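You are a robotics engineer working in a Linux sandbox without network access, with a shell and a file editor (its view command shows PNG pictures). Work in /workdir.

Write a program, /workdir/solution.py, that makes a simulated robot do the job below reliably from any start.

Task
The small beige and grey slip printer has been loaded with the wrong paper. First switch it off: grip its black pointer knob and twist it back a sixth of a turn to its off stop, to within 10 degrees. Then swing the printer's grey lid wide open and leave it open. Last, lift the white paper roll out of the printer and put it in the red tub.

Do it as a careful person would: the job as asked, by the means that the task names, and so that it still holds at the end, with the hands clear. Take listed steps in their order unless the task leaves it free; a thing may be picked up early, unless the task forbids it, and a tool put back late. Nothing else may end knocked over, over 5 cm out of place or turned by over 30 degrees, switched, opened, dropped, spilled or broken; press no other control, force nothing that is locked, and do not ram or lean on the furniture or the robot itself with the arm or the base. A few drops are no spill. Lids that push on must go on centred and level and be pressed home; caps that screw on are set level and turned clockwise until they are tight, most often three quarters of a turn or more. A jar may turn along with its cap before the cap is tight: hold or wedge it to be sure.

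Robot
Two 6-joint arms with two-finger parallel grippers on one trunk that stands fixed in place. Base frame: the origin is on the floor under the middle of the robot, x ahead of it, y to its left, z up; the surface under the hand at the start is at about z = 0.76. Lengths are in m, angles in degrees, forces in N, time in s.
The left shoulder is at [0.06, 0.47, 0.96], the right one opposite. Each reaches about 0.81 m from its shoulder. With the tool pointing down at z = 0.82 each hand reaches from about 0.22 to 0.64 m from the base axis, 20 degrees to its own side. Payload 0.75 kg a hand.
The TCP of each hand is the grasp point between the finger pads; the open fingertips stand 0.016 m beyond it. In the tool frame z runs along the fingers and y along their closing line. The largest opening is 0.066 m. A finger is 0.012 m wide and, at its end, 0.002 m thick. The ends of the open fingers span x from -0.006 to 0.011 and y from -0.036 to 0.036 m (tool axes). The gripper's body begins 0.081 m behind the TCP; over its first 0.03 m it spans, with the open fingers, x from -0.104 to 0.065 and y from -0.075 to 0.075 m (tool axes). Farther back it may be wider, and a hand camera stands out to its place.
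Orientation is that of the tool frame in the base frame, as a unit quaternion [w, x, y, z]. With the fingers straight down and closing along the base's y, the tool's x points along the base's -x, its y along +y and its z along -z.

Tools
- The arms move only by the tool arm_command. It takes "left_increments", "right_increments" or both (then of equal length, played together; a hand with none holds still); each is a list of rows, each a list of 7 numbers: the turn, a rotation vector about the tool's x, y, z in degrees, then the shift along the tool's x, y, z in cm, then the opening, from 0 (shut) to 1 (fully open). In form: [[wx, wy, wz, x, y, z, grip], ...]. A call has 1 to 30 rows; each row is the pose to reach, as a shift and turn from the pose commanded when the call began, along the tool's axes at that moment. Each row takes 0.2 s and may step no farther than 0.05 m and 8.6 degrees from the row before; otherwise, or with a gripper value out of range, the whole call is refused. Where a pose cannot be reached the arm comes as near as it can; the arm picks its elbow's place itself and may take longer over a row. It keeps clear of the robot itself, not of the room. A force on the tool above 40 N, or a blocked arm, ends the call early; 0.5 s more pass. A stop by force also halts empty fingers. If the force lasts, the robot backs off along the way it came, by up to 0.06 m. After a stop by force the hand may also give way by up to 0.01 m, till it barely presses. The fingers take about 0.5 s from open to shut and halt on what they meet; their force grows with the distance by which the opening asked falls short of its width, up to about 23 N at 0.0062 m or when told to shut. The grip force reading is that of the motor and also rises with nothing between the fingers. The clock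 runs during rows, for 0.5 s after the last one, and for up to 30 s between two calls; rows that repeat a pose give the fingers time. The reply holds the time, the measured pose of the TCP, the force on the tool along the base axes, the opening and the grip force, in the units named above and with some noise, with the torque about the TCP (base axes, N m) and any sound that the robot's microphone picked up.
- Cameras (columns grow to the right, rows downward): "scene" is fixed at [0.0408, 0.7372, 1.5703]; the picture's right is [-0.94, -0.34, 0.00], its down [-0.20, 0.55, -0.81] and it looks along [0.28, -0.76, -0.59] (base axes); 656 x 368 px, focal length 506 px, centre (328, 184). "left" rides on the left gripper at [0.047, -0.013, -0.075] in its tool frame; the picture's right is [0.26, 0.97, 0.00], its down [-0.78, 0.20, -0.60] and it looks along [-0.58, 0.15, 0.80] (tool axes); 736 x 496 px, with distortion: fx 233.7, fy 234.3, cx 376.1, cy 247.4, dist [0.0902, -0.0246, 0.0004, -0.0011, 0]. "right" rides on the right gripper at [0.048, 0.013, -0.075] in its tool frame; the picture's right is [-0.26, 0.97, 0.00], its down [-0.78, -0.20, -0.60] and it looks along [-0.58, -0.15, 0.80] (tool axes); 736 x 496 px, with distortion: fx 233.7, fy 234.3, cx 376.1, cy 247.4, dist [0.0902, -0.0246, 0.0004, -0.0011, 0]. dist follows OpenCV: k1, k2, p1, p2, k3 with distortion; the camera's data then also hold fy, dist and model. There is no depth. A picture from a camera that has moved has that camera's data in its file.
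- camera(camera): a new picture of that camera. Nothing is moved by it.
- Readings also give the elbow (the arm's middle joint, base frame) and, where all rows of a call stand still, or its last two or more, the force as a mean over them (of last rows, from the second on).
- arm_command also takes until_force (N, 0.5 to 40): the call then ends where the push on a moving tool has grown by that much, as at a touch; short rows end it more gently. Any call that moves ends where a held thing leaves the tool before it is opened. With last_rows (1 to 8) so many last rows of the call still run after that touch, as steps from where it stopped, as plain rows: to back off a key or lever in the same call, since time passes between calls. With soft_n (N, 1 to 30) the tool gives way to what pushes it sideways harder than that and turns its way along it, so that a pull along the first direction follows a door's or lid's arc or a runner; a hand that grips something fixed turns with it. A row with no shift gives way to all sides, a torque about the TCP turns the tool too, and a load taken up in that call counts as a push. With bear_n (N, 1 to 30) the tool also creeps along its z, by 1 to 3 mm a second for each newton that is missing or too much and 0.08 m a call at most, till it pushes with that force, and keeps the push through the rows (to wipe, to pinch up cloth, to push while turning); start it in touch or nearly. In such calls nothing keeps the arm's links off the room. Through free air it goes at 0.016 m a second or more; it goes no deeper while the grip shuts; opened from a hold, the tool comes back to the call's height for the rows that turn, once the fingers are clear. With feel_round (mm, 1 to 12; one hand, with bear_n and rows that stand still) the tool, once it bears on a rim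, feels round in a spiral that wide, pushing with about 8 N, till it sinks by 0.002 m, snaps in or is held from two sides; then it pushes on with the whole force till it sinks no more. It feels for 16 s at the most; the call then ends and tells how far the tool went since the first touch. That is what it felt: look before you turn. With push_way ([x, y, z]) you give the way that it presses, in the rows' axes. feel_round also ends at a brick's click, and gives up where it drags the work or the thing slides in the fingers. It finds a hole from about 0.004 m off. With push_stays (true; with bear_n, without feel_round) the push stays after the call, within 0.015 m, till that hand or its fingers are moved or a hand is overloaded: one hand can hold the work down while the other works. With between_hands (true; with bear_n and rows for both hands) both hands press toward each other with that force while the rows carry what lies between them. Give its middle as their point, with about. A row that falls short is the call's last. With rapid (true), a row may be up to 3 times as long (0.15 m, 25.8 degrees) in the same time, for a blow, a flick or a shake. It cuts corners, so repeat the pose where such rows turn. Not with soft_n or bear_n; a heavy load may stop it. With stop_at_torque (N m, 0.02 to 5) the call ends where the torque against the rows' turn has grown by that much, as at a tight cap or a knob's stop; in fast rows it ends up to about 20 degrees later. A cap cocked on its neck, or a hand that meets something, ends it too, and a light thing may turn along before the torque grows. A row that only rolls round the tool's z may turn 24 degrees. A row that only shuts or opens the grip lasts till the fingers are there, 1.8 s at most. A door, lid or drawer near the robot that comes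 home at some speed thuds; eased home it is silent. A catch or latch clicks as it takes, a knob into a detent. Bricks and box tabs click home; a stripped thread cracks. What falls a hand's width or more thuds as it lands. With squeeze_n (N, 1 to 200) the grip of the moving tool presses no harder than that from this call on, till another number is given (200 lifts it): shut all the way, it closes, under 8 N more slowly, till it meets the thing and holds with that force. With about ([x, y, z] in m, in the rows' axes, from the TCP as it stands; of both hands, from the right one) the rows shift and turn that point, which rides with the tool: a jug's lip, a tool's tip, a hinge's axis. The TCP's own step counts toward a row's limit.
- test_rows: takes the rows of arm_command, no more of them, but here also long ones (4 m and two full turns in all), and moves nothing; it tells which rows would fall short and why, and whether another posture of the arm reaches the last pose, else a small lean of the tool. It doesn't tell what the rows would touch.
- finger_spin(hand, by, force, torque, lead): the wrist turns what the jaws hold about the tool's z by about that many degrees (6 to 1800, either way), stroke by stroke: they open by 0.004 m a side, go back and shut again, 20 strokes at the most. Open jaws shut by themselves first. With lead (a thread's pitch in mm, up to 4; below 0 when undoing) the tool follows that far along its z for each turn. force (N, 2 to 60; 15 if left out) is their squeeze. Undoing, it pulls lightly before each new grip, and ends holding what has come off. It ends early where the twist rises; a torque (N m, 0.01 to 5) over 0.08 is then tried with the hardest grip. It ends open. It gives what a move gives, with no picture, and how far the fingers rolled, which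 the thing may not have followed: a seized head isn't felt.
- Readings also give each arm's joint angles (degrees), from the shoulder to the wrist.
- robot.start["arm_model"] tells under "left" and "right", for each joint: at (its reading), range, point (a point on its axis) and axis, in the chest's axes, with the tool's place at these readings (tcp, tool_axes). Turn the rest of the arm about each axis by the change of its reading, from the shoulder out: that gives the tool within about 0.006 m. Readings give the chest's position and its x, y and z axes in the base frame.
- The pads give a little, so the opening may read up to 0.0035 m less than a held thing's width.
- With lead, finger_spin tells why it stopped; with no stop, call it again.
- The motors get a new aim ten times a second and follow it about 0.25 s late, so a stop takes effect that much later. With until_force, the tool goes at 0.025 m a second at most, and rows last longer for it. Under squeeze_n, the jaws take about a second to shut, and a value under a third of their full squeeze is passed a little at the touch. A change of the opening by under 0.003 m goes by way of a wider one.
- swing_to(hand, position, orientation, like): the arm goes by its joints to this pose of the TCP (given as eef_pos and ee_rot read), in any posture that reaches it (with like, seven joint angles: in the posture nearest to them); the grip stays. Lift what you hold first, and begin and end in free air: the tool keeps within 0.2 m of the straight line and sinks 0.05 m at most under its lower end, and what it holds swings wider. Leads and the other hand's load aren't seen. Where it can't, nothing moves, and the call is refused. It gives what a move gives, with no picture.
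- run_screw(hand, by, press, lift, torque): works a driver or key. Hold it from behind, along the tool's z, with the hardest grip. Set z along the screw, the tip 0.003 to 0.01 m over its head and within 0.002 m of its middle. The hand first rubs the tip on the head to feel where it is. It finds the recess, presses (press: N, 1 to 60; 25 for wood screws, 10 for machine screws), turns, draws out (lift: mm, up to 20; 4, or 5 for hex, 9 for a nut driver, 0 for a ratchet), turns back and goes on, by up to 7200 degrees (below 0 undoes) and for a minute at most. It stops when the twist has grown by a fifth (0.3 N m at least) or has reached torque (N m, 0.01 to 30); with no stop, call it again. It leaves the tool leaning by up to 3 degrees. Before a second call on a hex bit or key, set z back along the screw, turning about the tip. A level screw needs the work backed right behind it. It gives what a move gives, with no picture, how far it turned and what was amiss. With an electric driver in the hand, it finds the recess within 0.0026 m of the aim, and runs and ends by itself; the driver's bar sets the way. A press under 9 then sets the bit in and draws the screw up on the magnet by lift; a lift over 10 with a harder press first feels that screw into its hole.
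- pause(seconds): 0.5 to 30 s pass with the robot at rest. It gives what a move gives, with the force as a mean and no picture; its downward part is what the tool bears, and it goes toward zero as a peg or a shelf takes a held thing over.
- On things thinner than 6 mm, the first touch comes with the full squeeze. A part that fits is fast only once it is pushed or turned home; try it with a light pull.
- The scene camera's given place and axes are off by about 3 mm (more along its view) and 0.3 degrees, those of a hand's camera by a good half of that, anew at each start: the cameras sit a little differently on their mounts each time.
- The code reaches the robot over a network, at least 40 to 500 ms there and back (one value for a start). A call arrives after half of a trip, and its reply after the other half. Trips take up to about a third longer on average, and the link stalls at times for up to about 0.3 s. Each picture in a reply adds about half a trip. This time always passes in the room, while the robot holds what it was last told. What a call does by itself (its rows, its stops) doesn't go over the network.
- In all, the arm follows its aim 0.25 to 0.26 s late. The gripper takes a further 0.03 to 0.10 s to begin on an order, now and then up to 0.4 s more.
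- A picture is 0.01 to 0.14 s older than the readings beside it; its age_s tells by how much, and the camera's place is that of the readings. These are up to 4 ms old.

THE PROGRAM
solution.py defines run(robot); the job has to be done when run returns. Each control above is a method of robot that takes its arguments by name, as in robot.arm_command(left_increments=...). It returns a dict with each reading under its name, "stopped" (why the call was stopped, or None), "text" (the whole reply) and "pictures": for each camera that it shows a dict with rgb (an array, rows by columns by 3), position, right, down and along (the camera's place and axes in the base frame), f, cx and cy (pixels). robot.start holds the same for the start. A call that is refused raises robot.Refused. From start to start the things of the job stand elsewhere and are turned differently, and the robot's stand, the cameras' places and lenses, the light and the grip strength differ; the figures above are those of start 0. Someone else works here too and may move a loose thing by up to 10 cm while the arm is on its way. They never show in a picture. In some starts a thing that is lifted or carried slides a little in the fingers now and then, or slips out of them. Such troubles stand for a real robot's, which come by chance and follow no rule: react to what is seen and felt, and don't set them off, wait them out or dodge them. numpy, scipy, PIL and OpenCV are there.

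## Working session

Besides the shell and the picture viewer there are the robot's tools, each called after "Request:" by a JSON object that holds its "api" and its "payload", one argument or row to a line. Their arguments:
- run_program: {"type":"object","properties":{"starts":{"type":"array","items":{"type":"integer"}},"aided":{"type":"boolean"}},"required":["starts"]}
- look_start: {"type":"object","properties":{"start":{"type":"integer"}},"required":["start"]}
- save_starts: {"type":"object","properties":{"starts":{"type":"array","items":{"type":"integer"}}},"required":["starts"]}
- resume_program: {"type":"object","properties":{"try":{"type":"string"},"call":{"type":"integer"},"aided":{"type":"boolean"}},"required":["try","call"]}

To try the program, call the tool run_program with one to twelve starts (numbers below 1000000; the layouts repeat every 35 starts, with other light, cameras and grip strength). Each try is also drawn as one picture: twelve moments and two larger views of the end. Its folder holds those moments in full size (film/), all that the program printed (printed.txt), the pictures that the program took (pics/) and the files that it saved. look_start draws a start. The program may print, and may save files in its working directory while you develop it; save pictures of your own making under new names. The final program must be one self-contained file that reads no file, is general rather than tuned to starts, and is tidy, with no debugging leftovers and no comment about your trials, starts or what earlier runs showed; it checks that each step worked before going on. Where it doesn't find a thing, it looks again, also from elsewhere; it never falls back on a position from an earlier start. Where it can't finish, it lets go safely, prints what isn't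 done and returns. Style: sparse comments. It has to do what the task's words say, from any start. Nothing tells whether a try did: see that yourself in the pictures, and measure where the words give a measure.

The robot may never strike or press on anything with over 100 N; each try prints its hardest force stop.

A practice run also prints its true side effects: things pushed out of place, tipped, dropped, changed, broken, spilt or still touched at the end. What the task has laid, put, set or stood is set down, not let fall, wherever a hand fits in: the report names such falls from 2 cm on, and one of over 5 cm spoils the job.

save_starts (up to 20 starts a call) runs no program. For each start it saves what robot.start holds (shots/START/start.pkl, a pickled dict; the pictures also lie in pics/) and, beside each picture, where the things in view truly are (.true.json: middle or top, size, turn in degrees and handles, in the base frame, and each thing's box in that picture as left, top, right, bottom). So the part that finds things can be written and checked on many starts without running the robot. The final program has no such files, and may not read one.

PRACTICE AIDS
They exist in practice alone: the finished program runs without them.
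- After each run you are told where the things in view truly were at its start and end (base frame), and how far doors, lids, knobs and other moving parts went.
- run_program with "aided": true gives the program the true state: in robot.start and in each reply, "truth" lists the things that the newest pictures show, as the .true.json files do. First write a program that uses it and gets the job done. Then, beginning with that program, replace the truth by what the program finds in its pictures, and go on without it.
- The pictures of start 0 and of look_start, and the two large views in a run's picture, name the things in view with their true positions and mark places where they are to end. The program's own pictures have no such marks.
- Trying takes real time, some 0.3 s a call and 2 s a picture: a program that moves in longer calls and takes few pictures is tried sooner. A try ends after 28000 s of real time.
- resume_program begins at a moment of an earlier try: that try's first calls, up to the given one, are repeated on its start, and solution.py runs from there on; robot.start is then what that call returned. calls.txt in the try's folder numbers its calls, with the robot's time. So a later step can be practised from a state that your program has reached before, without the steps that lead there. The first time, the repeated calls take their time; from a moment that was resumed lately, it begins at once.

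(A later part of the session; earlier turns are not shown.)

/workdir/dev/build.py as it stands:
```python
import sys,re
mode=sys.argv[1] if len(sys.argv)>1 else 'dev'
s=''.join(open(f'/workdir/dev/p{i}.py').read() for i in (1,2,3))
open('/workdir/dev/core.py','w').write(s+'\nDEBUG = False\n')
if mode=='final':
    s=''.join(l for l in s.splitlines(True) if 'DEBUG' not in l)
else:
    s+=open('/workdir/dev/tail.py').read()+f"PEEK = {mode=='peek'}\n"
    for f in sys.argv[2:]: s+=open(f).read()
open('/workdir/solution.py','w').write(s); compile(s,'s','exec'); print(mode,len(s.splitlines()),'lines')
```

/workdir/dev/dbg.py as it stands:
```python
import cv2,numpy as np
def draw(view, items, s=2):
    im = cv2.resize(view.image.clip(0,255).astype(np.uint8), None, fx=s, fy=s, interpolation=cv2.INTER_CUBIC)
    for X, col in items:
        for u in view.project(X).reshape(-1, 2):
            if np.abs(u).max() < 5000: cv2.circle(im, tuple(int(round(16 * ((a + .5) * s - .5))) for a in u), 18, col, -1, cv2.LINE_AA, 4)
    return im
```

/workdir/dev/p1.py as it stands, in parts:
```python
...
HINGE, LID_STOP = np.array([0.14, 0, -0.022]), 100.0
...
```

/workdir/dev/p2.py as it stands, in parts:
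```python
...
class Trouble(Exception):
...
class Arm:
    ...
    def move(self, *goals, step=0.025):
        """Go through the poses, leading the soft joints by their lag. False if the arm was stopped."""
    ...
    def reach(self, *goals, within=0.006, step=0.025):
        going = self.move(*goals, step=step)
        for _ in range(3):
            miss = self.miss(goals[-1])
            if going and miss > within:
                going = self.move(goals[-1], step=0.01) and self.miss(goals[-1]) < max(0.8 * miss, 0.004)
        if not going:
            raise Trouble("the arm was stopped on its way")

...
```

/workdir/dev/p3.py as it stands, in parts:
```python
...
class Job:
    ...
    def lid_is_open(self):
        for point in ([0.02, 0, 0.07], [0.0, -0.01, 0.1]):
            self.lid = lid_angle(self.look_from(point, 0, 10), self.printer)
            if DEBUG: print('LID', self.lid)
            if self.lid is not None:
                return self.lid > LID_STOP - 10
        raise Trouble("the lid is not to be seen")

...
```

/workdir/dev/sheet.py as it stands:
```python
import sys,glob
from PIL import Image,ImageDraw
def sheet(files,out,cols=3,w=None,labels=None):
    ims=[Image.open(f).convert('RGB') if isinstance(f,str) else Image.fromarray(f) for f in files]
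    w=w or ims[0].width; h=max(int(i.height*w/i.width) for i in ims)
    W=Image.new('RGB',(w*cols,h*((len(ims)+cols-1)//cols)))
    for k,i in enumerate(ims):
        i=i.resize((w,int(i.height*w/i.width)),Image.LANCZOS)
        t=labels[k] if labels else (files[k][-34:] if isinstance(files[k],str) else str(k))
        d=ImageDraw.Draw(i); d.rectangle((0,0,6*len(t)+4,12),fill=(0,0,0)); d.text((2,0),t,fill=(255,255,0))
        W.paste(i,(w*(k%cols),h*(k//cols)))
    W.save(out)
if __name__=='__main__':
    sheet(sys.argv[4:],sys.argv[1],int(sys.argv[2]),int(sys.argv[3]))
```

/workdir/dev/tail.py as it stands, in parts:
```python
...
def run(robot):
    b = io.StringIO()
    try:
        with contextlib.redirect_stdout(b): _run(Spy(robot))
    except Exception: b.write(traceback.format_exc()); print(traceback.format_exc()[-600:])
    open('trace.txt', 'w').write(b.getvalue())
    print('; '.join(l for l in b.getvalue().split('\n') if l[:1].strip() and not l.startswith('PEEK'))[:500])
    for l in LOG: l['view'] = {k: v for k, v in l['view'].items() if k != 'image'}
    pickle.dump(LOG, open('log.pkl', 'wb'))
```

```bash
cd /workdir; cat runs/011_start6/printed.txt; echo; tail -5 runs/011_start6/calls.txt; grep -l "held thing left" runs/*/trace.txt; grep "held thing left" runs/0{09,10,11}*/trace.txt | cut -c1-220; cat dev/off.py dev/ls.py dev/zoom.py
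```

```text
KNOB -60.0; KNOB 0.0; LID 0.0; LID 96.0; TUB [ 0.288 -0.356]; IN None; ROLL 1.0 [ 80.   -0.1 -35.8]; ROLL 0.5 [ 79.9   1.2 -35.6]; ROLL 0.57 [ 79.7   1.1 -35.3]; Trouble: the arm was stopped on its way; TUB [ 0.289 -0.358]; IN None; ROLL 0.39 [ 80.   -3.2 -36. ]; Trouble: the arm was stopped on its way; TUB [ 0.287 -0.358]; IN None; ROLL 0.39 [ 80.   -3.5 -36. ]; SHIFT [0. 2.]; TUB [ 0.287 -0.358]; IN [-10.  -6. -11.]; LID 97.0; Done.

147 192.7 s arm_command
148 192.9 s camera
149 194.2 s arm_command
150 196.1 s arm_command
151 197.2 s arm_command
runs/009_start1/trace.txt
runs/009_start26/trace.txt
runs/010_start6/trace.txt
runs/011_start6/trace.txt
runs/009_start1/trace.txt: stop 12 ['stopped in row 2 (right hand): the held thing left the tool; the commanded pose is now the measured one'] [0.6, 1.4, 3.8] 0.0079
runs/009_start26/trace.txt: stop 12 ['stopped in row 2 (right hand): the held thing left the tool; the commanded pose is now the measured one'] [-10.2, -12.5, -0.9] 0.0082
runs/010_start6/trace.txt: stop 17 ['stopped in row 2 (right hand): the held thing left the tool; the commanded pose is now the measured one'] [9.5, 16.4, 6.0] 0.0079
runs/011_start6/trace.txt: stop 66 ['stopped in row 12 (right hand): the held thing left the tool; the commanded pose is now the measured one'] [-9.5, -7.3, -1.1] 0.0
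runs/011_start6/trace.txt: stop 97 ['stopped in row 10 (right hand): the held thing left the tool; the commanded pose is now the measured one'] [4.3, 5.8, 5.3] 0.0
import sys,pickle,glob; sys.path.insert(0,'/workdir/dev')
import core; from core import *
from dbg import draw; from sheet import sheet
np.set_printoptions(suppress=True, linewidth=220, legacy='1.25')
def load(d): return pickle.load(open(d+'/log.pkl','rb'))
def view(l):
    v=View.__new__(View); v.__dict__.update(l['view']); v.image=cv2.GaussianBlur(l['rgb'].astype(np.float32),(0,0),.7); return v
import sys,pickle; sys.path.insert(0,'/workdir/dev')
from sheet import sheet
L=pickle.load(open(sys.argv[1]+'/log.pkl','rb'))
ks=[int(k) for k in sys.argv[4:]] or range(len(L))
sheet([L[k]['rgb'] for k in ks],'/workdir/dev/v.png',int(sys.argv[2]),int(sys.argv[3]),[f"{k%len(L)} {L[k].get('tag','')}" for k in ks])
import sys
from PIL import Image,ImageDraw
import numpy as np
def zoom(f,box,s,gamma=1.0,grid=20):
    im=Image.open(f).convert('RGB') if isinstance(f,str) else Image.fromarray(f)
    i=im.crop(box).resize(((box[2]-box[0])*s,(box[3]-box[1])*s),Image.BICUBIC)
    if gamma!=1: i=Image.fromarray((255*(np.array(i)/255.)**gamma).astype('uint8'))
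    d=ImageDraw.Draw(i)
    for x in range(-(-box[0]//grid)*grid,box[2],grid):
        X=(x-box[0]+.5)*s; d.line((X,0,X,6),fill='yellow'); d.text((X+1,6),str(x),fill='yellow')
        for y in range(-(-box[1]//grid)*grid,box[3],grid):
            Y=(y-box[1]+.5)*s; d.ellipse((X-1,Y-1,X+1,Y+1),fill='magenta')
    for y in range(-(-box[1]//grid)*grid,box[3],grid):
        Y=(y-box[1]+.5)*s; d.line((0,Y,6,Y),fill='yellow'); d.text((8,Y-5),str(y),fill='yellow')
    return i
def tile(ims,out,cols=2):
    w=max(i.width for i in ims);h=max(i.height for i in ims)
    W=Image.new('RGB',(w*cols,h*((len(ims)+cols-1)//cols)))
    for k,i in enumerate(ims): W.paste(i,(w*(k%cols),h*(k//cols)))
    W.save(out)
```

View /workdir/runs/011_start6/film.png

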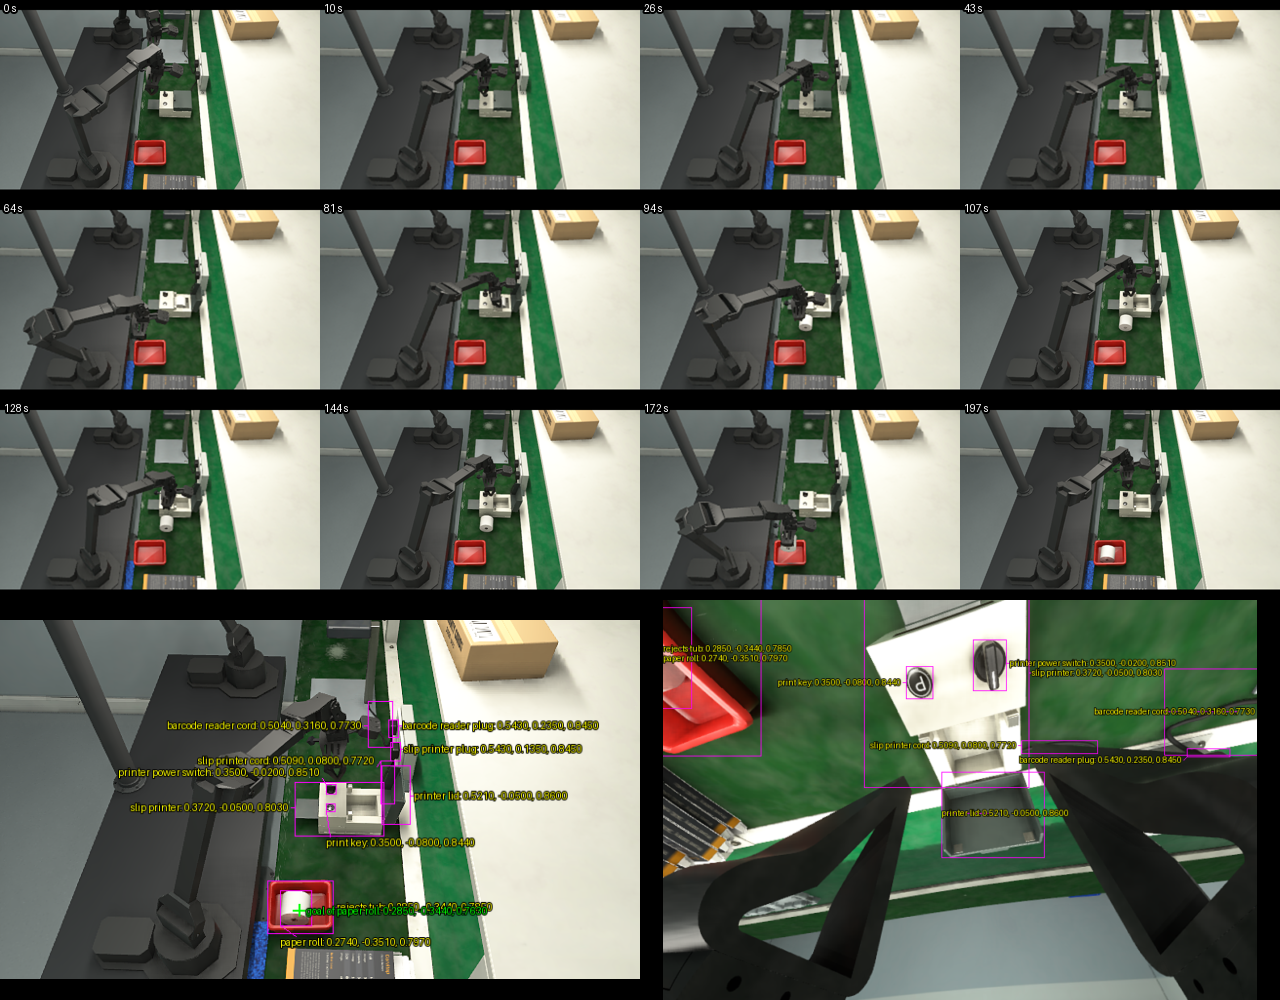

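```bash
cd /workdir; cp -r dev dev_bak1 2>/dev/null; python - <<'E'
import re
s=open('dev/tail.py').read()
s=s.replace("""if l[:1].strip() and not l.startswith('PEEK'))[:500])""","""if l.startswith(('Trouble', 'STOP', 'Done', 'Not done', 'INJ')))[:500])""")
open('dev/tail.py','w').write(s)
s=open('dev/p2.py').read()
s=s.replace("""        going = self.move(*goals, step=step)
        for _ in range(3):""","""        gap, going = self.gap, self.move(*goals, step=step)
        for _ in range(3):""")
s=s.replace("""        if not going:
            raise Trouble("the arm was stopped on its way")""","""        if self.gap < gap / 2:
            raise Trouble("what the fingers held slipped out")
        if not going:
            raise Trouble("the arm was stopped on its way")""")
open('dev/p2.py','w').write(s)
s=open('dev/p3.py').read()
s=s.replace("return self.lid > LID_STOP - 10","return self.lid > LID_STOP - 14")
open('dev/p3.py','w').write(s)
E
python dev/build.py dev
```

```text
dev 843 lines
```

Request:
{"api": "run_program", "payload": {
  "starts": [35,45,46,48,50,52,53,55,56,59,60,62],
  "aided": true
}}

```text
start 35: the program ran to its end; ended at 115 s after 71 calls; force stops 0; side effects: none; picture: runs/012_start35/film.png
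truly, at the start (base frame, m): printer power switch middle [0.35, -0.12, 0.851], turned to 60.0 degrees (shut 0.0, open 60.0); printer lid middle [0.446, -0.15, 0.845], turned to -0.0 degrees (shut 0.0, open 100.0); paper roll middle [0.43, -0.15, 0.806], turned -90.0 degrees; rejects tub top [0.291, -0.382, 0.763], turned 43.0 degrees; battery carton middle [0.377, -0.672, 0.954], turned -90.0 degrees; rejects tub middle [0.291, -0.382, 0.785], turned 43.0 degrees; print key middle [0.35, -0.18, 0.844], slid to -0.0 (shut 0.0, open 0.002); battery carton middle [0.39, -0.675, 0.934], turned -88.0 degrees; box of anti-static bags middle [0.67, 0.3, 1.325], turned -82.0 degrees; carton lid middle [0.486, -0.672, 0.946], turned to 81.9 degrees (shut 0.0, open 175.0); battery carton middle [0.385, -0.691, 0.913], turned -90.0 degrees; battery carton middle [0.388, -0.679, 0.893], turned -97.0 degrees; tuck tongue middle [0.5, -0.671, 0.95], turned to 75.4 degrees (shut -20.0, open 90.0); battery carton middle [0.392, -0.676, 0.872], turned -101.0 degrees; tuck tongue middle [0.513, -0.671, 0.928], turned to 78.8 degrees (shut -20.0, open 90.0); battery carton middle [0.387, -0.67, 0.852], turned -105.0 degrees
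truly, at the end (base frame, m): printer power switch middle [0.35, -0.12, 0.851], turned to 0.0 degrees (shut 0.0, open 60.0); printer lid middle [0.521, -0.15, 0.86], turned to 100.0 degrees (shut 0.0, open 100.0); paper roll middle [0.298, -0.385, 0.797], turned -89.0 degrees; rejects tub top [0.291, -0.382, 0.763], turned 43.0 degrees; print key middle [0.35, -0.18, 0.844], slid to -0.0 (shut 0.0, open 0.002); slip printer middle [0.372, -0.15, 0.803], turned -90.0 degrees; slip printer cord middle [0.509, -0.02, 0.772]; slip printer plug middle [0.543, 0.035, 0.845], turned -90.0 degrees; rejects tub middle [0.291, -0.382, 0.785], turned 43.0 degrees; barcode reader plug middle [0.543, 0.135, 0.845], turned -90.0 degrees; box of anti-static bags middle [0.67, 0.3, 1.325], turned -82.0 degrees; barcode reader cord middle [0.504, 0.216, 0.773]
truly, parts that move: printer power switch turns from 0 (shut) to 60 (open) degrees: 60 at the start, -0 to 60 on the way, 0 at the end; printer lid turns from 0 (shut) to 100 (open) degrees: -0 at the start, -0 to 100 on the way, 100 at the end; print key slides from 0 (shut) to 2 (open) mm: -0 at the start, -0 to -0 on the way, -0 at the end; carton lid turns from 0 (shut) to 175 (open) degrees: 81.9 at the start, 81.9 to 81.9 on the way, 81.9 at the end; tuck tongue turns from -20 (shut) to 90 (open) degrees: 75.4 at the start, 75.4 to 75.4 on the way, 75.4 at the end; tuck tongue turns from -20 (shut) to 90 (open) degrees: 78.8 at the start, 78.8 to 78.8 on the way, 78.8 at the end; dust flap turns from 0 (shut) to 150 (open) degrees: 77 at the start, 77 to 77 on the way, 77 at the end; dust flap turns from 0 (shut) to 150 (open) degrees: 81 at the start, 81 to 81 on the way, 81 at the end
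Done.

start 45: the program ran to its end; ended at 96 s after 70 calls; force stops 0; side effects: none; picture: runs/012_start45/film.png
truly, at the start (base frame, m): printer power switch middle [0.35, -0.07, 0.851], turned to 60.0 degrees (shut 0.0, open 60.0); printer lid middle [0.446, -0.1, 0.845], turned to -0.0 degrees (shut 0.0, open 100.0); paper roll middle [0.43, -0.1, 0.806], turned -90.0 degrees; rejects tub top [0.3, -0.335, 0.763], turned -80.0 degrees; print key middle [0.35, -0.13, 0.844], slid to -0.0 (shut 0.0, open 0.002); box of anti-static bags middle [0.67, 0.35, 1.325], turned -82.0 degrees; rejects tub middle [0.3, -0.335, 0.785], turned -80.0 degrees; slip printer middle [0.372, -0.1, 0.803], turned -90.0 degrees; barcode reader plug middle [0.543, 0.185, 0.845], turned -90.0 degrees; barcode reader cord middle [0.504, 0.266, 0.773]
truly, at the end (base frame, m): printer power switch middle [0.35, -0.07, 0.851], turned to 0.0 degrees (shut 0.0, open 60.0); printer lid middle [0.521, -0.1, 0.86], turned to 100.0 degrees (shut 0.0, open 100.0); paper roll middle [0.306, -0.333, 0.797], turned -90.0 degrees; rejects tub top [0.3, -0.335, 0.763], turned -80.0 degrees; print key middle [0.35, -0.13, 0.844], slid to -0.0 (shut 0.0, open 0.002); slip printer middle [0.373, -0.1, 0.803], turned -90.0 degrees; slip printer cord middle [0.509, 0.03, 0.772]; slip printer plug middle [0.543, 0.085, 0.845], turned -90.0 degrees; rejects tub middle [0.3, -0.335, 0.785], turned -80.0 degrees; box of anti-static bags middle [0.67, 0.35, 1.325], turned -82.0 degrees; barcode reader plug middle [0.543, 0.185, 0.845], turned -90.0 degrees; barcode reader cord middle [0.504, 0.266, 0.773]
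truly, parts that move: printer power switch turns from 0 (shut) to 60 (open) degrees: 60 at the start, -0 to 60 on the way, 0 at the end; printer lid turns from 0 (shut) to 100 (open) degrees: -0 at the start, -0 to 100 on the way, 100 at the end; print key slides from 0 (shut) to 2 (open) mm: -0 at the start, -0 to -0 on the way, -0 at the end; dust flap turns from 0 (shut) to 150 (open) degrees: 77 at the start, 77 to 77 on the way, 77 at the end; dust flap turns from 0 (shut) to 150 (open) degrees: 81 at the start, 81 to 81 on the way, 81 at the end; carton lid turns from 0 (shut) to 175 (open) degrees: 81.9 at the start, 81.9 to 81.9 on the way, 81.9 at the end; dust flap turns from 0 (shut) to 150 (open) degrees: 83.3 at the start, 83.3 to 83.3 on the way, 83.3 at the end
Done.

start 46: the program ran to its end; ended at 110 s after 80 calls; force stops 0; side effects: none; picture: runs/012_start46/film.png
truly, at the start (base frame, m): printer power switch middle [0.35, -0.07, 0.851], turned to 60.0 degrees (shut 0.0, open 60.0); printer lid middle [0.446, -0.1, 0.845], turned to -0.0 degrees (shut 0.0, open 100.0); paper roll middle [0.43, -0.1, 0.806], turned -90.0 degrees; rejects tub top [0.302, -0.3, 0.763], turned -97.0 degrees; print key middle [0.35, -0.13, 0.844], slid to -0.0 (shut 0.0, open 0.002); battery carton middle [0.377, -0.622, 0.954], turned -90.0 degrees; battery carton middle [0.39, -0.625, 0.934], turned -88.0 degrees; slip printer middle [0.372, -0.1, 0.803], turned -90.0 degrees; carton lid middle [0.486, -0.622, 0.946], turned to 81.9 degrees (shut 0.0, open 175.0); tuck tongue middle [0.5, -0.621, 0.95], turned to 75.4 degrees (shut -20.0, open 90.0); slip printer plug middle [0.543, 0.085, 0.845], turned -90.0 degrees; battery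 carton middle [0.385, -0.641, 0.913], turned -90.0 degrees; battery carton middle [0.388, -0.629, 0.893], turned -97.0 degrees; rejects tub middle [0.302, -0.3, 0.785], turned -97.0 degrees; battery carton middle [0.392, -0.626, 0.872], turned -101.0 degrees; barcode reader plug middle [0.543, 0.185, 0.845], turned -90.0 degrees
truly, at the end (base frame, m): printer power switch middle [0.35, -0.07, 0.851], turned to 0.0 degrees (shut 0.0, open 60.0); printer lid middle [0.521, -0.1, 0.86], turned to 100.0 degrees (shut 0.0, open 100.0); paper roll middle [0.309, -0.307, 0.797], turned -100.0 degrees; rejects tub top [0.302, -0.3, 0.763], turned -97.0 degrees; print key middle [0.35, -0.13, 0.844], slid to -0.0 (shut 0.0, open 0.002); slip printer middle [0.372, -0.1, 0.803], turned -90.0 degrees; rejects tub middle [0.302, -0.3, 0.785], turned -97.0 degrees; slip printer cord middle [0.509, 0.03, 0.772]; slip printer plug middle [0.543, 0.085, 0.845], turned -90.0 degrees; barcode reader plug middle [0.543, 0.185, 0.845], turned -90.0 degrees; barcode reader cord middle [0.504, 0.266, 0.773]
truly, parts that move: printer power switch turns from 0 (shut) to 60 (open) degrees: 60 at the start, -0 to 60 on the way, 0 at the end; printer lid turns from 0 (shut) to 100 (open) degrees: -0 at the start, -0 to 100 on the way, 100 at the end; print key slides from 0 (shut) to 2 (open) mm: -0 at the start, -0 to -0 on the way, -0 at the end; carton lid turns from 0 (shut) to 175 (open) degrees: 81.9 at the start, 81.9 to 81.9 on the way, 81.9 at the end; tuck tongue turns from -20 (shut) to 90 (open) degrees: 75.4 at the start, 75.4 to 75.4 on the way, 75.4 at the end; dust flap turns from 0 (shut) to 150 (open) degrees: 77 at the start, 77 to 77 on the way, 77 at the end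; dust flap turns from 0 (shut) to 150 (open) degrees: 81 at the start, 81 to 81 on the way, 81 at the end; dust flap turns from 0 (shut) to 150 (open) degrees: 89.7 at the start, 89.7 to 89.7 on the way, 89.7 at the end
Done.

start 48: the program ran to its end; ended at 112 s after 70 calls; force stops 0; side effects: none; picture: runs/012_start48/film.png
truly, at the start (base frame, m): printer power switch middle [0.35, -0.12, 0.851], turned to 60.0 degrees (shut 0.0, open 60.0); printer lid middle [0.446, -0.15, 0.845], turned to -0.0 degrees (shut 0.0, open 100.0); paper roll middle [0.43, -0.15, 0.806], turned -90.0 degrees; rejects tub top [0.322, -0.321, 0.763], turned 151.0 degrees; battery carton middle [0.377, -0.672, 0.954], turned -90.0 degrees; rejects tub middle [0.322, -0.321, 0.785], turned 151.0 degrees; battery carton middle [0.39, -0.675, 0.934], turned -88.0 degrees; print key middle [0.35, -0.18, 0.844], slid to -0.0 (shut 0.0, open 0.002); tuck tongue middle [0.501, -0.671, 0.95], turned to 75.4 degrees (shut -20.0, open 90.0); battery carton middle [0.385, -0.691, 0.913], turned -90.0 degrees; battery carton middle [0.388, -0.679, 0.893], turned -97.0 degrees; tuck tongue middle [0.514, -0.671, 0.928], turned to 78.8 degrees (shut -20.0, open 90.0); battery carton middle [0.392, -0.675, 0.872], turned -101.0 degrees; battery carton middle [0.387, -0.67, 0.852], turned -105.0 degrees; battery carton middle [0.414, -0.663, 0.831], turned -106.0 degrees; slip printer middle [0.373, -0.15, 0.803], turned -90.0 degrees
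truly, at the end (base frame, m): printer power switch middle [0.35, -0.12, 0.851], turned to 0.0 degrees (shut 0.0, open 60.0); printer lid middle [0.522, -0.151, 0.86], turned to 100.0 degrees (shut 0.0, open 100.0); paper roll middle [0.33, -0.32, 0.797], turned -91.0 degrees; rejects tub top [0.322, -0.321, 0.763], turned 151.0 degrees; print key middle [0.35, -0.18, 0.844], slid to -0.0 (shut 0.0, open 0.002); slip printer middle [0.373, -0.15, 0.803], turned -90.0 degrees; rejects tub middle [0.322, -0.321, 0.785], turned 151.0 degrees; slip printer cord middle [0.509, -0.02, 0.772]; slip printer plug middle [0.543, 0.035, 0.845], turned -90.0 degrees; barcode reader plug middle [0.543, 0.135, 0.845], turned -90.0 degrees; barcode reader cord middle [0.504, 0.216, 0.773]
truly, parts that move: printer power switch turns from 0 (shut) to 60 (open) degrees: 60 at the start, -0 to 60 on the way, 0 at the end; printer lid turns from 0 (shut) to 100 (open) degrees: -0 at the start, -0 to 100 on the way, 100 at the end; print key slides from 0 (shut) to 2 (open) mm: -0 at the start, -0 to -0 on the way, -0 at the end; tuck tongue turns from -20 (shut) to 90 (open) degrees: 75.4 at the start, 75.4 to 75.4 on the way, 75.4 at the end; tuck tongue turns from -20 (shut) to 90 (open) degrees: 78.8 at the start, 78.8 to 78.8 on the way, 78.8 at the end; dust flap turns from 0 (shut) to 150 (open) degrees: 77 at the start, 77 to 77 on the way, 77 at the end; dust flap turns from 0 (shut) to 150 (open) degrees: 81 at the start, 81 to 81 on the way, 81 at the end; dust flap turns from 0 (shut) to 150 (open) degrees: 83.3 at the start, 83.3 to 83.3 on the way, 83.3 at the end
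Done.

start 50: the program ran to its end; ended at 115 s after 69 calls; force stops 0; side effects: none; picture: runs/012_start50/film.png
truly, at the start (base frame, m): printer power switch middle [0.35, -0.02, 0.851], turned to 60.0 degrees (shut 0.0, open 60.0); printer lid middle [0.446, -0.05, 0.845], turned to -0.0 degrees (shut 0.0, open 100.0); paper roll middle [0.43, -0.05, 0.806], turned -90.0 degrees; rejects tub top [0.359, -0.382, 0.763], turned -103.0 degrees; print key middle [0.35, -0.08, 0.844], slid to -0.0 (shut 0.0, open 0.002); slip printer middle [0.373, -0.05, 0.803], turned -90.0 degrees; rejects tub middle [0.359, -0.382, 0.785], turned -103.0 degrees; dust flap middle [0.485, -0.518, 0.955], turned to 89.3 degrees (shut 0.0, open 150.0); dust flap middle [0.496, -0.52, 0.935], turned to 77.0 degrees (shut 0.0, open 150.0); slip printer plug middle [0.543, 0.135, 0.845], turned -90.0 degrees; battery carton middle [0.377, -0.572, 0.954], turned -90.0 degrees; battery carton middle [0.39, -0.575, 0.934], turned -88.0 degrees; slip printer cord middle [0.509, 0.08, 0.772]; carton lid middle [0.486, -0.571, 0.946], turned to 81.9 degrees (shut 0.0, open 175.0); dust flap middle [0.502, -0.54, 0.894], turned to 83.3 degrees (shut 0.0, open 150.0); tuck tongue middle [0.501, -0.571, 0.95], turned to 75.4 degrees (shut -20.0, open 90.0)
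truly, at the end (base frame, m): printer power switch middle [0.35, -0.019, 0.851], turned to 0.0 degrees (shut 0.0, open 60.0); printer lid middle [0.521, -0.05, 0.86], turned to 100.0 degrees (shut 0.0, open 100.0); paper roll middle [0.37, -0.38, 0.797], turned -89.0 degrees; rejects tub top [0.359, -0.382, 0.763], turned -103.0 degrees; print key middle [0.35, -0.079, 0.844], slid to -0.0 (shut 0.0, open 0.002); slip printer middle [0.372, -0.049, 0.803], turned -90.0 degrees; slip printer cord middle [0.509, 0.08, 0.772]; slip printer plug middle [0.543, 0.135, 0.845], turned -90.0 degrees; barcode reader plug middle [0.543, 0.235, 0.845], turned -90.0 degrees; rejects tub middle [0.359, -0.382, 0.785], turned -103.0 degrees; barcode reader cord middle [0.504, 0.316, 0.773]
truly, parts that move: printer power switch turns from 0 (shut) to 60 (open) degrees: 60 at the start, -0 to 60 on the way, 0 at the end; printer lid turns from 0 (shut) to 100 (open) degrees: -0 at the start, -0 to 100 on the way, 100 at the end; print key slides from 0 (shut) to 2 (open) mm: -0 at the start, -0 to -0 on the way, -0 at the end; dust flap turns from 0 (shut) to 150 (open) degrees: 89.3 at the start, 89.3 to 89.3 on the way, 89.3 at the end; dust flap turns from 0 (shut) to 150 (open) degrees: 77 at the start, 77 to 77 on the way, 77 at the end; carton lid turns from 0 (shut) to 175 (open) degrees: 81.9 at the start, 81.9 to 81.9 on the way, 81.9 at the end; dust flap turns from 0 (shut) to 150 (open) degrees: 83.3 at the start, 83.3 to 83.3 on the way, 83.3 at the end; tuck tongue turns from -20 (shut) to 90 (open) degrees: 75.4 at the start, 75.4 to 75.4 on the way, 75.4 at the end
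Done.

start 52: the program ran to its end; ended at 117 s after 75 calls; force stops 0; side effects: none; picture: runs/012_start52/film.png
truly, at the start (base frame, m): printer power switch middle [0.4, -0.07, 0.851], turned to 60.0 degrees (shut 0.0, open 60.0); printer lid middle [0.496, -0.1, 0.845], turned to -0.0 degrees (shut 0.0, open 100.0); paper roll middle [0.48, -0.1, 0.806], turned -90.0 degrees; rejects tub top [0.463, -0.313, 0.763], turned 90.0 degrees; print key middle [0.4, -0.13, 0.844], slid to -0.0 (shut 0.0, open 0.002); rejects tub middle [0.463, -0.313, 0.785], turned 90.0 degrees; battery carton middle [0.427, -0.622, 0.954], turned -90.0 degrees; battery carton middle [0.44, -0.625, 0.934], turned -88.0 degrees; slip printer middle [0.422, -0.1, 0.803], turned -90.0 degrees; battery carton middle [0.435, -0.641, 0.913], turned -90.0 degrees; battery carton middle [0.438, -0.629, 0.893], turned -97.0 degrees; battery carton middle [0.442, -0.626, 0.872], turned -101.0 degrees; tuck tongue middle [0.55, -0.621, 0.95], turned to 75.4 degrees (shut -20.0, open 90.0); slip printer plug middle [0.593, 0.085, 0.845], turned -90.0 degrees; battery carton middle [0.437, -0.62, 0.852], turned -105.0 degrees; battery carton middle [0.464, -0.613, 0.831], turned -106.0 degrees
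truly, at the end (base frame, m): printer power switch middle [0.399, -0.072, 0.851], turned to 0.0 degrees (shut 0.0, open 60.0); printer lid middle [0.571, -0.101, 0.86], turned to 100.0 degrees (shut 0.0, open 100.0); paper roll middle [0.47, -0.316, 0.797], turned -90.0 degrees; rejects tub top [0.463, -0.313, 0.763], turned 90.0 degrees; print key middle [0.4, -0.132, 0.844], slid to -0.0 (shut 0.0, open 0.002); slip printer middle [0.422, -0.102, 0.803], turned -90.0 degrees; slip printer cord middle [0.558, 0.029, 0.772]; slip printer plug middle [0.593, 0.085, 0.845], turned -90.0 degrees; rejects tub middle [0.463, -0.313, 0.785], turned 90.0 degrees; barcode reader plug middle [0.593, 0.185, 0.845], turned -90.0 degrees; barcode reader cord middle [0.554, 0.266, 0.773]
truly, parts that move: printer power switch turns from 0 (shut) to 60 (open) degrees: 60 at the start, -0 to 60 on the way, 0 at the end; printer lid turns from 0 (shut) to 100 (open) degrees: -0 at the start, -0 to 100 on the way, 100 at the end; print key slides from 0 (shut) to 2 (open) mm: -0 at the start, -0 to -0 on the way, -0 at the end; tuck tongue turns from -20 (shut) to 90 (open) degrees: 75.4 at the start, 75.4 to 75.4 on the way, 75.4 at the end; dust flap turns from 0 (shut) to 150 (open) degrees: 77 at the start, 77 to 77 on the way, 77 at the end; dust flap turns from 0 (shut) to 150 (open) degrees: 81 at the start, 81 to 81 on the way, 81 at the end; dust flap turns from 0 (shut) to 150 (open) degrees: 83.3 at the start, 83.3 to 83.3 on the way, 83.3 at the end; dust flap turns from 0 (shut) to 150 (open) degrees: 77 at the start, 77 to 89.3 on the way, 77 at the end
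Done.

start 53: the program ran to its end; ended at 102 s after 77 calls; force stops 0; side effects: none; picture: runs/012_start53/film.png
truly, at the start (base frame, m): printer power switch middle [0.35, -0.02, 0.851], turned to 60.0 degrees (shut 0.0, open 60.0); printer lid middle [0.446, -0.05, 0.845], turned to -0.0 degrees (shut 0.0, open 100.0); paper roll middle [0.43, -0.05, 0.806], turned -90.0 degrees; rejects tub top [0.341, -0.291, 0.763], turned -16.0 degrees; print key middle [0.35, -0.08, 0.844], slid to -0.0 (shut 0.0, open 0.002); rejects tub middle [0.341, -0.291, 0.785], turned -16.0 degrees; slip printer middle [0.373, -0.05, 0.803], turned -90.0 degrees; dust flap middle [0.485, -0.518, 0.955], turned to 89.3 degrees (shut 0.0, open 150.0); battery carton middle [0.377, -0.572, 0.954], turned -90.0 degrees; dust flap middle [0.496, -0.52, 0.935], turned to 77.0 degrees (shut 0.0, open 150.0); slip printer plug middle [0.543, 0.135, 0.845], turned -90.0 degrees; battery carton middle [0.39, -0.575, 0.934], turned -88.0 degrees; carton lid middle [0.486, -0.571, 0.946], turned to 81.9 degrees (shut 0.0, open 175.0); battery carton middle [0.388, -0.579, 0.893], turned -97.0 degrees; slip printer cord middle [0.509, 0.08, 0.772]; battery carton middle [0.385, -0.591, 0.913], turned -90.0 degrees
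truly, at the end (base frame, m): printer power switch middle [0.348, -0.022, 0.851], turned to 0.0 degrees (shut 0.0, open 60.0); printer lid middle [0.52, -0.049, 0.86], turned to 100.0 degrees (shut 0.0, open 100.0); paper roll middle [0.346, -0.294, 0.797], turned -89.0 degrees; rejects tub top [0.341, -0.291, 0.763], turned -16.0 degrees; print key middle [0.349, -0.082, 0.844], slid to -0.0 (shut 0.0, open 0.002); slip printer middle [0.371, -0.051, 0.803], turned -89.0 degrees; slip printer cord middle [0.508, 0.081, 0.772]; slip printer plug middle [0.543, 0.135, 0.845], turned -90.0 degrees; rejects tub middle [0.341, -0.291, 0.785], turned -16.0 degrees; barcode reader plug middle [0.543, 0.235, 0.845], turned -90.0 degrees; barcode reader cord middle [0.504, 0.316, 0.773]; box of anti-static bags middle [0.67, 0.4, 1.325], turned -82.0 degrees
truly, parts that move: printer power switch turns from 0 (shut) to 60 (open) degrees: 60 at the start, -0 to 60 on the way, 0 at the end; printer lid turns from 0 (shut) to 100 (open) degrees: -0 at the start, -0 to 100 on the way, 100 at the end; print key slides from 0 (shut) to 2 (open) mm: -0 at the start, -0 to -0 on the way, -0 at the end; dust flap turns from 0 (shut) to 150 (open) degrees: 89.3 at the start, 89.3 to 89.3 on the way, 89.3 at the end; dust flap turns from 0 (shut) to 150 (open) degrees: 77 at the start, 77 to 77 on the way, 77 at the end; carton lid turns from 0 (shut) to 175 (open) degrees: 81.9 at the start, 81.9 to 81.9 on the way, 81.9 at the end; tuck tongue turns from -20 (shut) to 90 (open) degrees: 75.4 at the start, 75.4 to 75.4 on the way, 75.4 at the end; dust flap turns from 0 (shut) to 150 (open) degrees: 81 at the start, 81 to 81 on the way, 81 at the end
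Done.

start 55: the program ran to its end; ended at 218 s after 256 calls; force stops 0; side effects: none; picture: runs/012_start55/film.png
truly, at the start (base frame, m): printer power switch middle [0.35, -0.07, 0.851], turned to 60.0 degrees (shut 0.0, open 60.0); printer lid middle [0.446, -0.1, 0.845], turned to -0.0 degrees (shut 0.0, open 100.0); paper roll middle [0.43, -0.1, 0.806], turned -90.0 degrees; rejects tub top [0.391, -0.286, 0.763], turned 81.0 degrees; print key middle [0.35, -0.13, 0.844], slid to -0.0 (shut 0.0, open 0.002); slip printer middle [0.372, -0.1, 0.803], turned -90.0 degrees; slip printer plug middle [0.543, 0.085, 0.845], turned -90.0 degrees; rejects tub middle [0.391, -0.286, 0.785], turned 81.0 degrees; barcode reader plug middle [0.543, 0.185, 0.845], turned -90.0 degrees; slip printer cord middle [0.509, 0.03, 0.772]; barcode reader cord middle [0.504, 0.266, 0.773]
truly, at the end (base frame, m): printer power switch middle [0.35, -0.07, 0.851], turned to 60.0 degrees (shut 0.0, open 60.0); printer lid middle [0.446, -0.1, 0.845], turned to -0.0 degrees (shut 0.0, open 100.0); paper roll middle [0.43, -0.1, 0.806], turned -90.0 degrees; rejects tub top [0.391, -0.286, 0.763], turned 81.0 degrees; print key middle [0.35, -0.13, 0.844], slid to -0.0 (shut 0.0, open 0.002); slip printer middle [0.372, -0.1, 0.803], turned -90.0 degrees; rejects tub middle [0.391, -0.286, 0.785], turned 81.0 degrees; slip printer cord middle [0.509, 0.03, 0.772]; slip printer plug middle [0.543, 0.085, 0.845], turned -90.0 degrees; barcode reader plug middle [0.543, 0.185, 0.845], turned -90.0 degrees
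truly, parts that move: printer power switch turns from 0 (shut) to 60 (open) degrees: 60 at the start, 60 to 60 on the way, 60 at the end; printer lid turns from 0 (shut) to 100 (open) degrees: -0 at the start, -0 to -0 on the way, -0 at the end; print key slides from 0 (shut) to 2 (open) mm: -0 at the start, -0 to -0 on the way, -0 at the end; tuck tongue turns from -20 (shut) to 90 (open) degrees: 78.8 at the start, 78.8 to 78.8 on the way, 78.8 at the end
Trouble: the printer is not to be seen; Trouble: the printer is not to be seen; Trouble: the printer is not to be seen; Trouble: the printer is not to be seen; Trouble: the printer is not to be seen; Trouble: the printer is not to be seen; Trouble: the printer is not to be seen; Not done: switch the printer off; swing the lid wide open; put the roll in the tub; see that the lid has stayed open

start 56: the program ran to its end; ended at 113 s after 74 calls; force stops 0; side effects: none; picture: runs/012_start56/film.png
truly, at the start (base frame, m): printer power switch middle [0.35, -0.07, 0.851], turned to 60.0 degrees (shut 0.0, open 60.0); printer lid middle [0.446, -0.1, 0.845], turned to -0.0 degrees (shut 0.0, open 100.0); paper roll middle [0.43, -0.1, 0.806], turned -90.0 degrees; rejects tub top [0.367, -0.401, 0.763], turned -32.0 degrees; battery carton middle [0.377, -0.622, 0.954], turned -90.0 degrees; carton lid middle [0.486, -0.621, 0.946], turned to 81.9 degrees (shut 0.0, open 175.0); tuck tongue middle [0.501, -0.621, 0.95], turned to 75.4 degrees (shut -20.0, open 90.0); battery carton middle [0.39, -0.625, 0.934], turned -88.0 degrees; print key middle [0.35, -0.13, 0.844], slid to -0.0 (shut 0.0, open 0.002); rejects tub middle [0.367, -0.401, 0.785], turned -32.0 degrees; battery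 carton middle [0.385, -0.641, 0.913], turned -90.0 degrees; battery carton middle [0.388, -0.629, 0.893], turned -97.0 degrees; battery carton middle [0.392, -0.625, 0.872], turned -101.0 degrees; tuck tongue middle [0.508, -0.64, 0.91], turned to 74.7 degrees (shut -20.0, open 90.0); dust flap middle [0.485, -0.673, 0.955], turned to 77.2 degrees (shut 0.0, open 150.0); slip printer middle [0.373, -0.1, 0.803], turned -90.0 degrees
truly, at the end (base frame, m): printer power switch middle [0.35, -0.07, 0.851], turned to 0.0 degrees (shut 0.0, open 60.0); printer lid middle [0.521, -0.099, 0.86], turned to 100.0 degrees (shut 0.0, open 100.0); paper roll middle [0.371, -0.405, 0.797], turned -91.0 degrees; rejects tub top [0.367, -0.401, 0.763], turned -32.0 degrees; print key middle [0.35, -0.13, 0.844], slid to -0.0 (shut 0.0, open 0.002); slip printer middle [0.372, -0.1, 0.803], turned -90.0 degrees; slip printer cord middle [0.509, 0.03, 0.772]; slip printer plug middle [0.543, 0.085, 0.845], turned -90.0 degrees; barcode reader plug middle [0.543, 0.185, 0.845], turned -90.0 degrees; rejects tub middle [0.367, -0.401, 0.785], turned -32.0 degrees; barcode reader cord middle [0.504, 0.266, 0.773]
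truly, parts that move: printer power switch turns from 0 (shut) to 60 (open) degrees: 60 at the start, -0 to 60 on the way, 0 at the end; printer lid turns from 0 (shut) to 100 (open) degrees: -0 at the start, -0 to 100 on the way, 100 at the end; carton lid turns from 0 (shut) to 175 (open) degrees: 81.9 at the start, 81.9 to 81.9 on the way, 81.9 at the end; tuck tongue turns from -20 (shut) to 90 (open) degrees: 75.4 at the start, 75.4 to 75.4 on the way, 75.4 at the end; print key slides from 0 (shut) to 2 (open) mm: -0 at the start, -0 to -0 on the way, -0 at the end; tuck tongue turns from -20 (shut) to 90 (open) degrees: 74.7 at the start, 74.7 to 74.7 on the way, 74.7 at the end; dust flap turns from 0 (shut) to 150 (open) degrees: 77.2 at the start, 77.2 to 77.2 on the way, 77.2 at the end; dust flap turns from 0 (shut) to 150 (open) degrees: 77 at the start, 77 to 77 on the way, 77 at the end
Done.

start 59: the program ran to its end; ended at 101 s after 78 calls; force stops 0; side effects: none; picture: runs/012_start59/film.png
truly, at the start (base frame, m): printer power switch middle [0.35, -0.02, 0.851], turned to 60.0 degrees (shut 0.0, open 60.0); printer lid middle [0.446, -0.05, 0.845], turned to -0.0 degrees (shut 0.0, open 100.0); paper roll middle [0.43, -0.05, 0.806], turned -90.0 degrees; rejects tub top [0.443, -0.335, 0.763], turned 75.0 degrees; print key middle [0.35, -0.08, 0.844], slid to -0.0 (shut 0.0, open 0.002); slip printer middle [0.372, -0.05, 0.803], turned -90.0 degrees; slip printer plug middle [0.543, 0.135, 0.845], turned -90.0 degrees; barcode reader plug middle [0.543, 0.235, 0.845], turned -90.0 degrees; slip printer cord middle [0.509, 0.08, 0.772]; rejects tub middle [0.443, -0.335, 0.785], turned 75.0 degrees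; dust flap middle [0.485, -0.518, 0.955], turned to 89.3 degrees (shut 0.0, open 150.0); battery carton middle [0.377, -0.572, 0.954], turned -90.0 degrees; dust flap middle [0.496, -0.52, 0.935], turned to 77.0 degrees (shut 0.0, open 150.0); battery carton middle [0.39, -0.575, 0.934], turned -88.0 degrees; barcode reader cord middle [0.504, 0.316, 0.773]
truly, at the end (base frame, m): printer power switch middle [0.35, -0.02, 0.851], turned to 0.0 degrees (shut 0.0, open 60.0); printer lid middle [0.521, -0.049, 0.86], turned to 100.0 degrees (shut 0.0, open 100.0); paper roll middle [0.435, -0.339, 0.797], turned -91.0 degrees; rejects tub top [0.443, -0.335, 0.763], turned 75.0 degrees; print key middle [0.35, -0.08, 0.844], slid to -0.0 (shut 0.0, open 0.002); slip printer middle [0.372, -0.05, 0.803], turned -90.0 degrees; slip printer cord middle [0.508, 0.081, 0.772]; slip printer plug middle [0.543, 0.135, 0.845], turned -90.0 degrees; rejects tub middle [0.443, -0.335, 0.785], turned 75.0 degrees; barcode reader plug middle [0.543, 0.235, 0.845], turned -90.0 degrees; barcode reader cord middle [0.504, 0.316, 0.773]
truly, parts that move: printer power switch turns from 0 (shut) to 60 (open) degrees: 60 at the start, -0 to 60 on the way, 0 at the end; printer lid turns from 0 (shut) to 100 (open) degrees: -0 at the start, -0 to 100 on the way, 100 at the end; print key slides from 0 (shut) to 2 (open) mm: -0 at the start, -0 to -0 on the way, -0 at the end; dust flap turns from 0 (shut) to 150 (open) degrees: 89.3 at the start, 89.3 to 89.3 on the way, 89.3 at the end; dust flap turns from 0 (shut) to 150 (open) degrees: 77 at the start, 77 to 77 on the way, 77 at the end; dust flap turns from 0 (shut) to 150 (open) degrees: 81 at the start, 81 to 81 on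 the way, 81 at the end; dust flap turns from 0 (shut) to 150 (open) degrees: 83.3 at the start, 83.3 to 83.3 on the way, 83.3 at the end; carton lid turns from 0 (shut) to 175 (open) degrees: 84.3 at the start, 81.9 to 84.3 on the way, 81.9 at the end
Done.

start 60: the program ran to its end; ended at 253 s after 221 calls; force stops 0; side effects: none; picture: runs/012_start60/film.png
truly, at the start (base frame, m): printer power switch middle [0.35, -0.02, 0.851], turned to 60.0 degrees (shut 0.0, open 60.0); printer lid middle [0.446, -0.05, 0.845], turned to -0.0 degrees (shut 0.0, open 100.0); paper roll middle [0.43, -0.05, 0.806], turned -90.0 degrees; rejects tub top [0.273, -0.255, 0.763], turned 92.0 degrees; print key middle [0.35, -0.08, 0.844], slid to -0.0 (shut 0.0, open 0.002); slip printer middle [0.373, -0.05, 0.803], turned -90.0 degrees; slip printer plug middle [0.543, 0.135, 0.845], turned -90.0 degrees; rejects tub middle [0.273, -0.255, 0.785], turned 92.0 degrees; slip printer cord middle [0.509, 0.08, 0.772]; barcode reader plug middle [0.543, 0.235, 0.845], turned -90.0 degrees; battery carton middle [0.377, -0.572, 0.954], turned -90.0 degrees; battery carton middle [0.39, -0.575, 0.934], turned -88.0 degrees
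truly, at the end (base frame, m): printer power switch middle [0.35, -0.02, 0.851], turned to 0.0 degrees (shut 0.0, open 60.0); printer lid middle [0.521, -0.05, 0.86], turned to 100.0 degrees (shut 0.0, open 100.0); paper roll middle [0.441, -0.048, 0.806], turned -90.0 degrees; rejects tub top [0.273, -0.255, 0.763], turned 92.0 degrees; print key middle [0.35, -0.08, 0.844], slid to -0.0 (shut 0.0, open 0.002); slip printer middle [0.372, -0.05, 0.803], turned -90.0 degrees; slip printer plug middle [0.543, 0.135, 0.845], turned -90.0 degrees; slip printer cord middle [0.509, 0.08, 0.772]; rejects tub middle [0.273, -0.255, 0.785], turned 92.0 degrees; barcode reader plug middle [0.543, 0.235, 0.845], turned -90.0 degrees; barcode reader cord middle [0.504, 0.316, 0.773]
truly, parts that move: printer power switch turns from 0 (shut) to 60 (open) degrees: 60 at the start, -0 to 60 on the way, 0 at the end; printer lid turns from 0 (shut) to 100 (open) degrees: -0 at the start, -0 to 100 on the way, 100 at the end; print key slides from 0 (shut) to 2 (open) mm: -0 at the start, -0 to -0 on the way, -0 at the end; dust flap turns from 0 (shut) to 150 (open) degrees: 77 at the start, 77 to 77 on the way, 77 at the end; dust flap turns from 0 (shut) to 150 (open) degrees: 81 at the start, 81 to 81 on the way, 81 at the end; tuck tongue turns from -20 (shut) to 90 (open) degrees: 75.4 at the start, 75.4 to 75.4 on the way, 75.4 at the end; dust flap turns from 0 (shut) to 150 (open) degrees: 89.7 at the start, 89.7 to 89.7 on the way, 89.7 at the end; dust flap turns from 0 (shut) to 150 (open) degrees: 81.4 at the start, 81.4 to 81.4 on the way, 81.4 at the end
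Trouble: the tub is not to be seen; Trouble: the tub is not to be seen; Trouble: the tub is not to be seen; Trouble: the tub is not to be seen; Trouble: the tub is not to be seen; Trouble: the tub is not to be seen; Not done: put the roll in the tub; see that the lid has stayed open

start 62: the program ran to its end; ended at 101 s after 71 calls; force stops 0; side effects: none; picture: runs/012_start62/film.png
truly, at the start (base frame, m): printer power switch middle [0.35, -0.07, 0.851], turned to 60.0 degrees (shut 0.0, open 60.0); printer lid middle [0.446, -0.1, 0.845], turned to -0.0 degrees (shut 0.0, open 100.0); paper roll middle [0.43, -0.1, 0.806], turned -90.0 degrees; rejects tub top [0.353, -0.381, 0.763], turned 63.0 degrees; dust flap middle [0.485, -0.568, 0.955], turned to 89.3 degrees (shut 0.0, open 150.0); dust flap middle [0.496, -0.57, 0.935], turned to 77.0 degrees (shut 0.0, open 150.0); print key middle [0.35, -0.13, 0.844], slid to -0.0 (shut 0.0, open 0.002); battery carton middle [0.377, -0.622, 0.954], turned -90.0 degrees; carton lid middle [0.486, -0.622, 0.946], turned to 81.9 degrees (shut 0.0, open 175.0); battery carton middle [0.39, -0.625, 0.934], turned -88.0 degrees; tuck tongue middle [0.5, -0.621, 0.95], turned to 75.4 degrees (shut -20.0, open 90.0); dust flap middle [0.502, -0.59, 0.894], turned to 83.3 degrees (shut 0.0, open 150.0); carton lid middle [0.499, -0.621, 0.925], turned to 84.3 degrees (shut 0.0, open 175.0); rejects tub middle [0.353, -0.381, 0.785], turned 63.0 degrees; tuck tongue middle [0.514, -0.621, 0.928], turned to 78.8 degrees (shut -20.0, open 90.0); slip printer middle [0.372, -0.1, 0.803], turned -90.0 degrees
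truly, at the end (base frame, m): printer power switch middle [0.35, -0.07, 0.851], turned to 0.0 degrees (shut 0.0, open 60.0); printer lid middle [0.521, -0.1, 0.86], turned to 100.0 degrees (shut 0.0, open 100.0); paper roll middle [0.361, -0.378, 0.797], turned -90.0 degrees; rejects tub top [0.353, -0.381, 0.763], turned 63.0 degrees; print key middle [0.35, -0.13, 0.844], slid to -0.0 (shut 0.0, open 0.002); slip printer middle [0.372, -0.1, 0.803], turned -90.0 degrees; slip printer cord middle [0.509, 0.03, 0.772]; slip printer plug middle [0.543, 0.085, 0.845], turned -90.0 degrees; rejects tub middle [0.353, -0.381, 0.785], turned 63.0 degrees; barcode reader plug middle [0.543, 0.185, 0.845], turned -90.0 degrees; barcode reader cord middle [0.504, 0.266, 0.773]
truly, parts that move: printer power switch turns from 0 (shut) to 60 (open) degrees: 60 at the start, -0 to 60 on the way, 0 at the end; printer lid turns from 0 (shut) to 100 (open) degrees: -0 at the start, -0 to 100 on the way, 100 at the end; dust flap turns from 0 (shut) to 150 (open) degrees: 89.3 at the start, 89.3 to 89.3 on the way, 89.3 at the end; dust flap turns from 0 (shut) to 150 (open) degrees: 77 at the start, 77 to 77 on the way, 77 at the end; print key slides from 0 (shut) to 2 (open) mm: -0 at the start, -0 to -0 on the way, -0 at the end; carton lid turns from 0 (shut) to 175 (open) degrees: 81.9 at the start, 81.9 to 81.9 on the way, 81.9 at the end; tuck tongue turns from -20 (shut) to 90 (open) degrees: 75.4 at the start, 75.4 to 75.4 on the way, 75.4 at the end; dust flap turns from 0 (shut) to 150 (open) degrees: 83.3 at the start, 83.3 to 83.3 on the way, 83.3 at the end
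Done.
```

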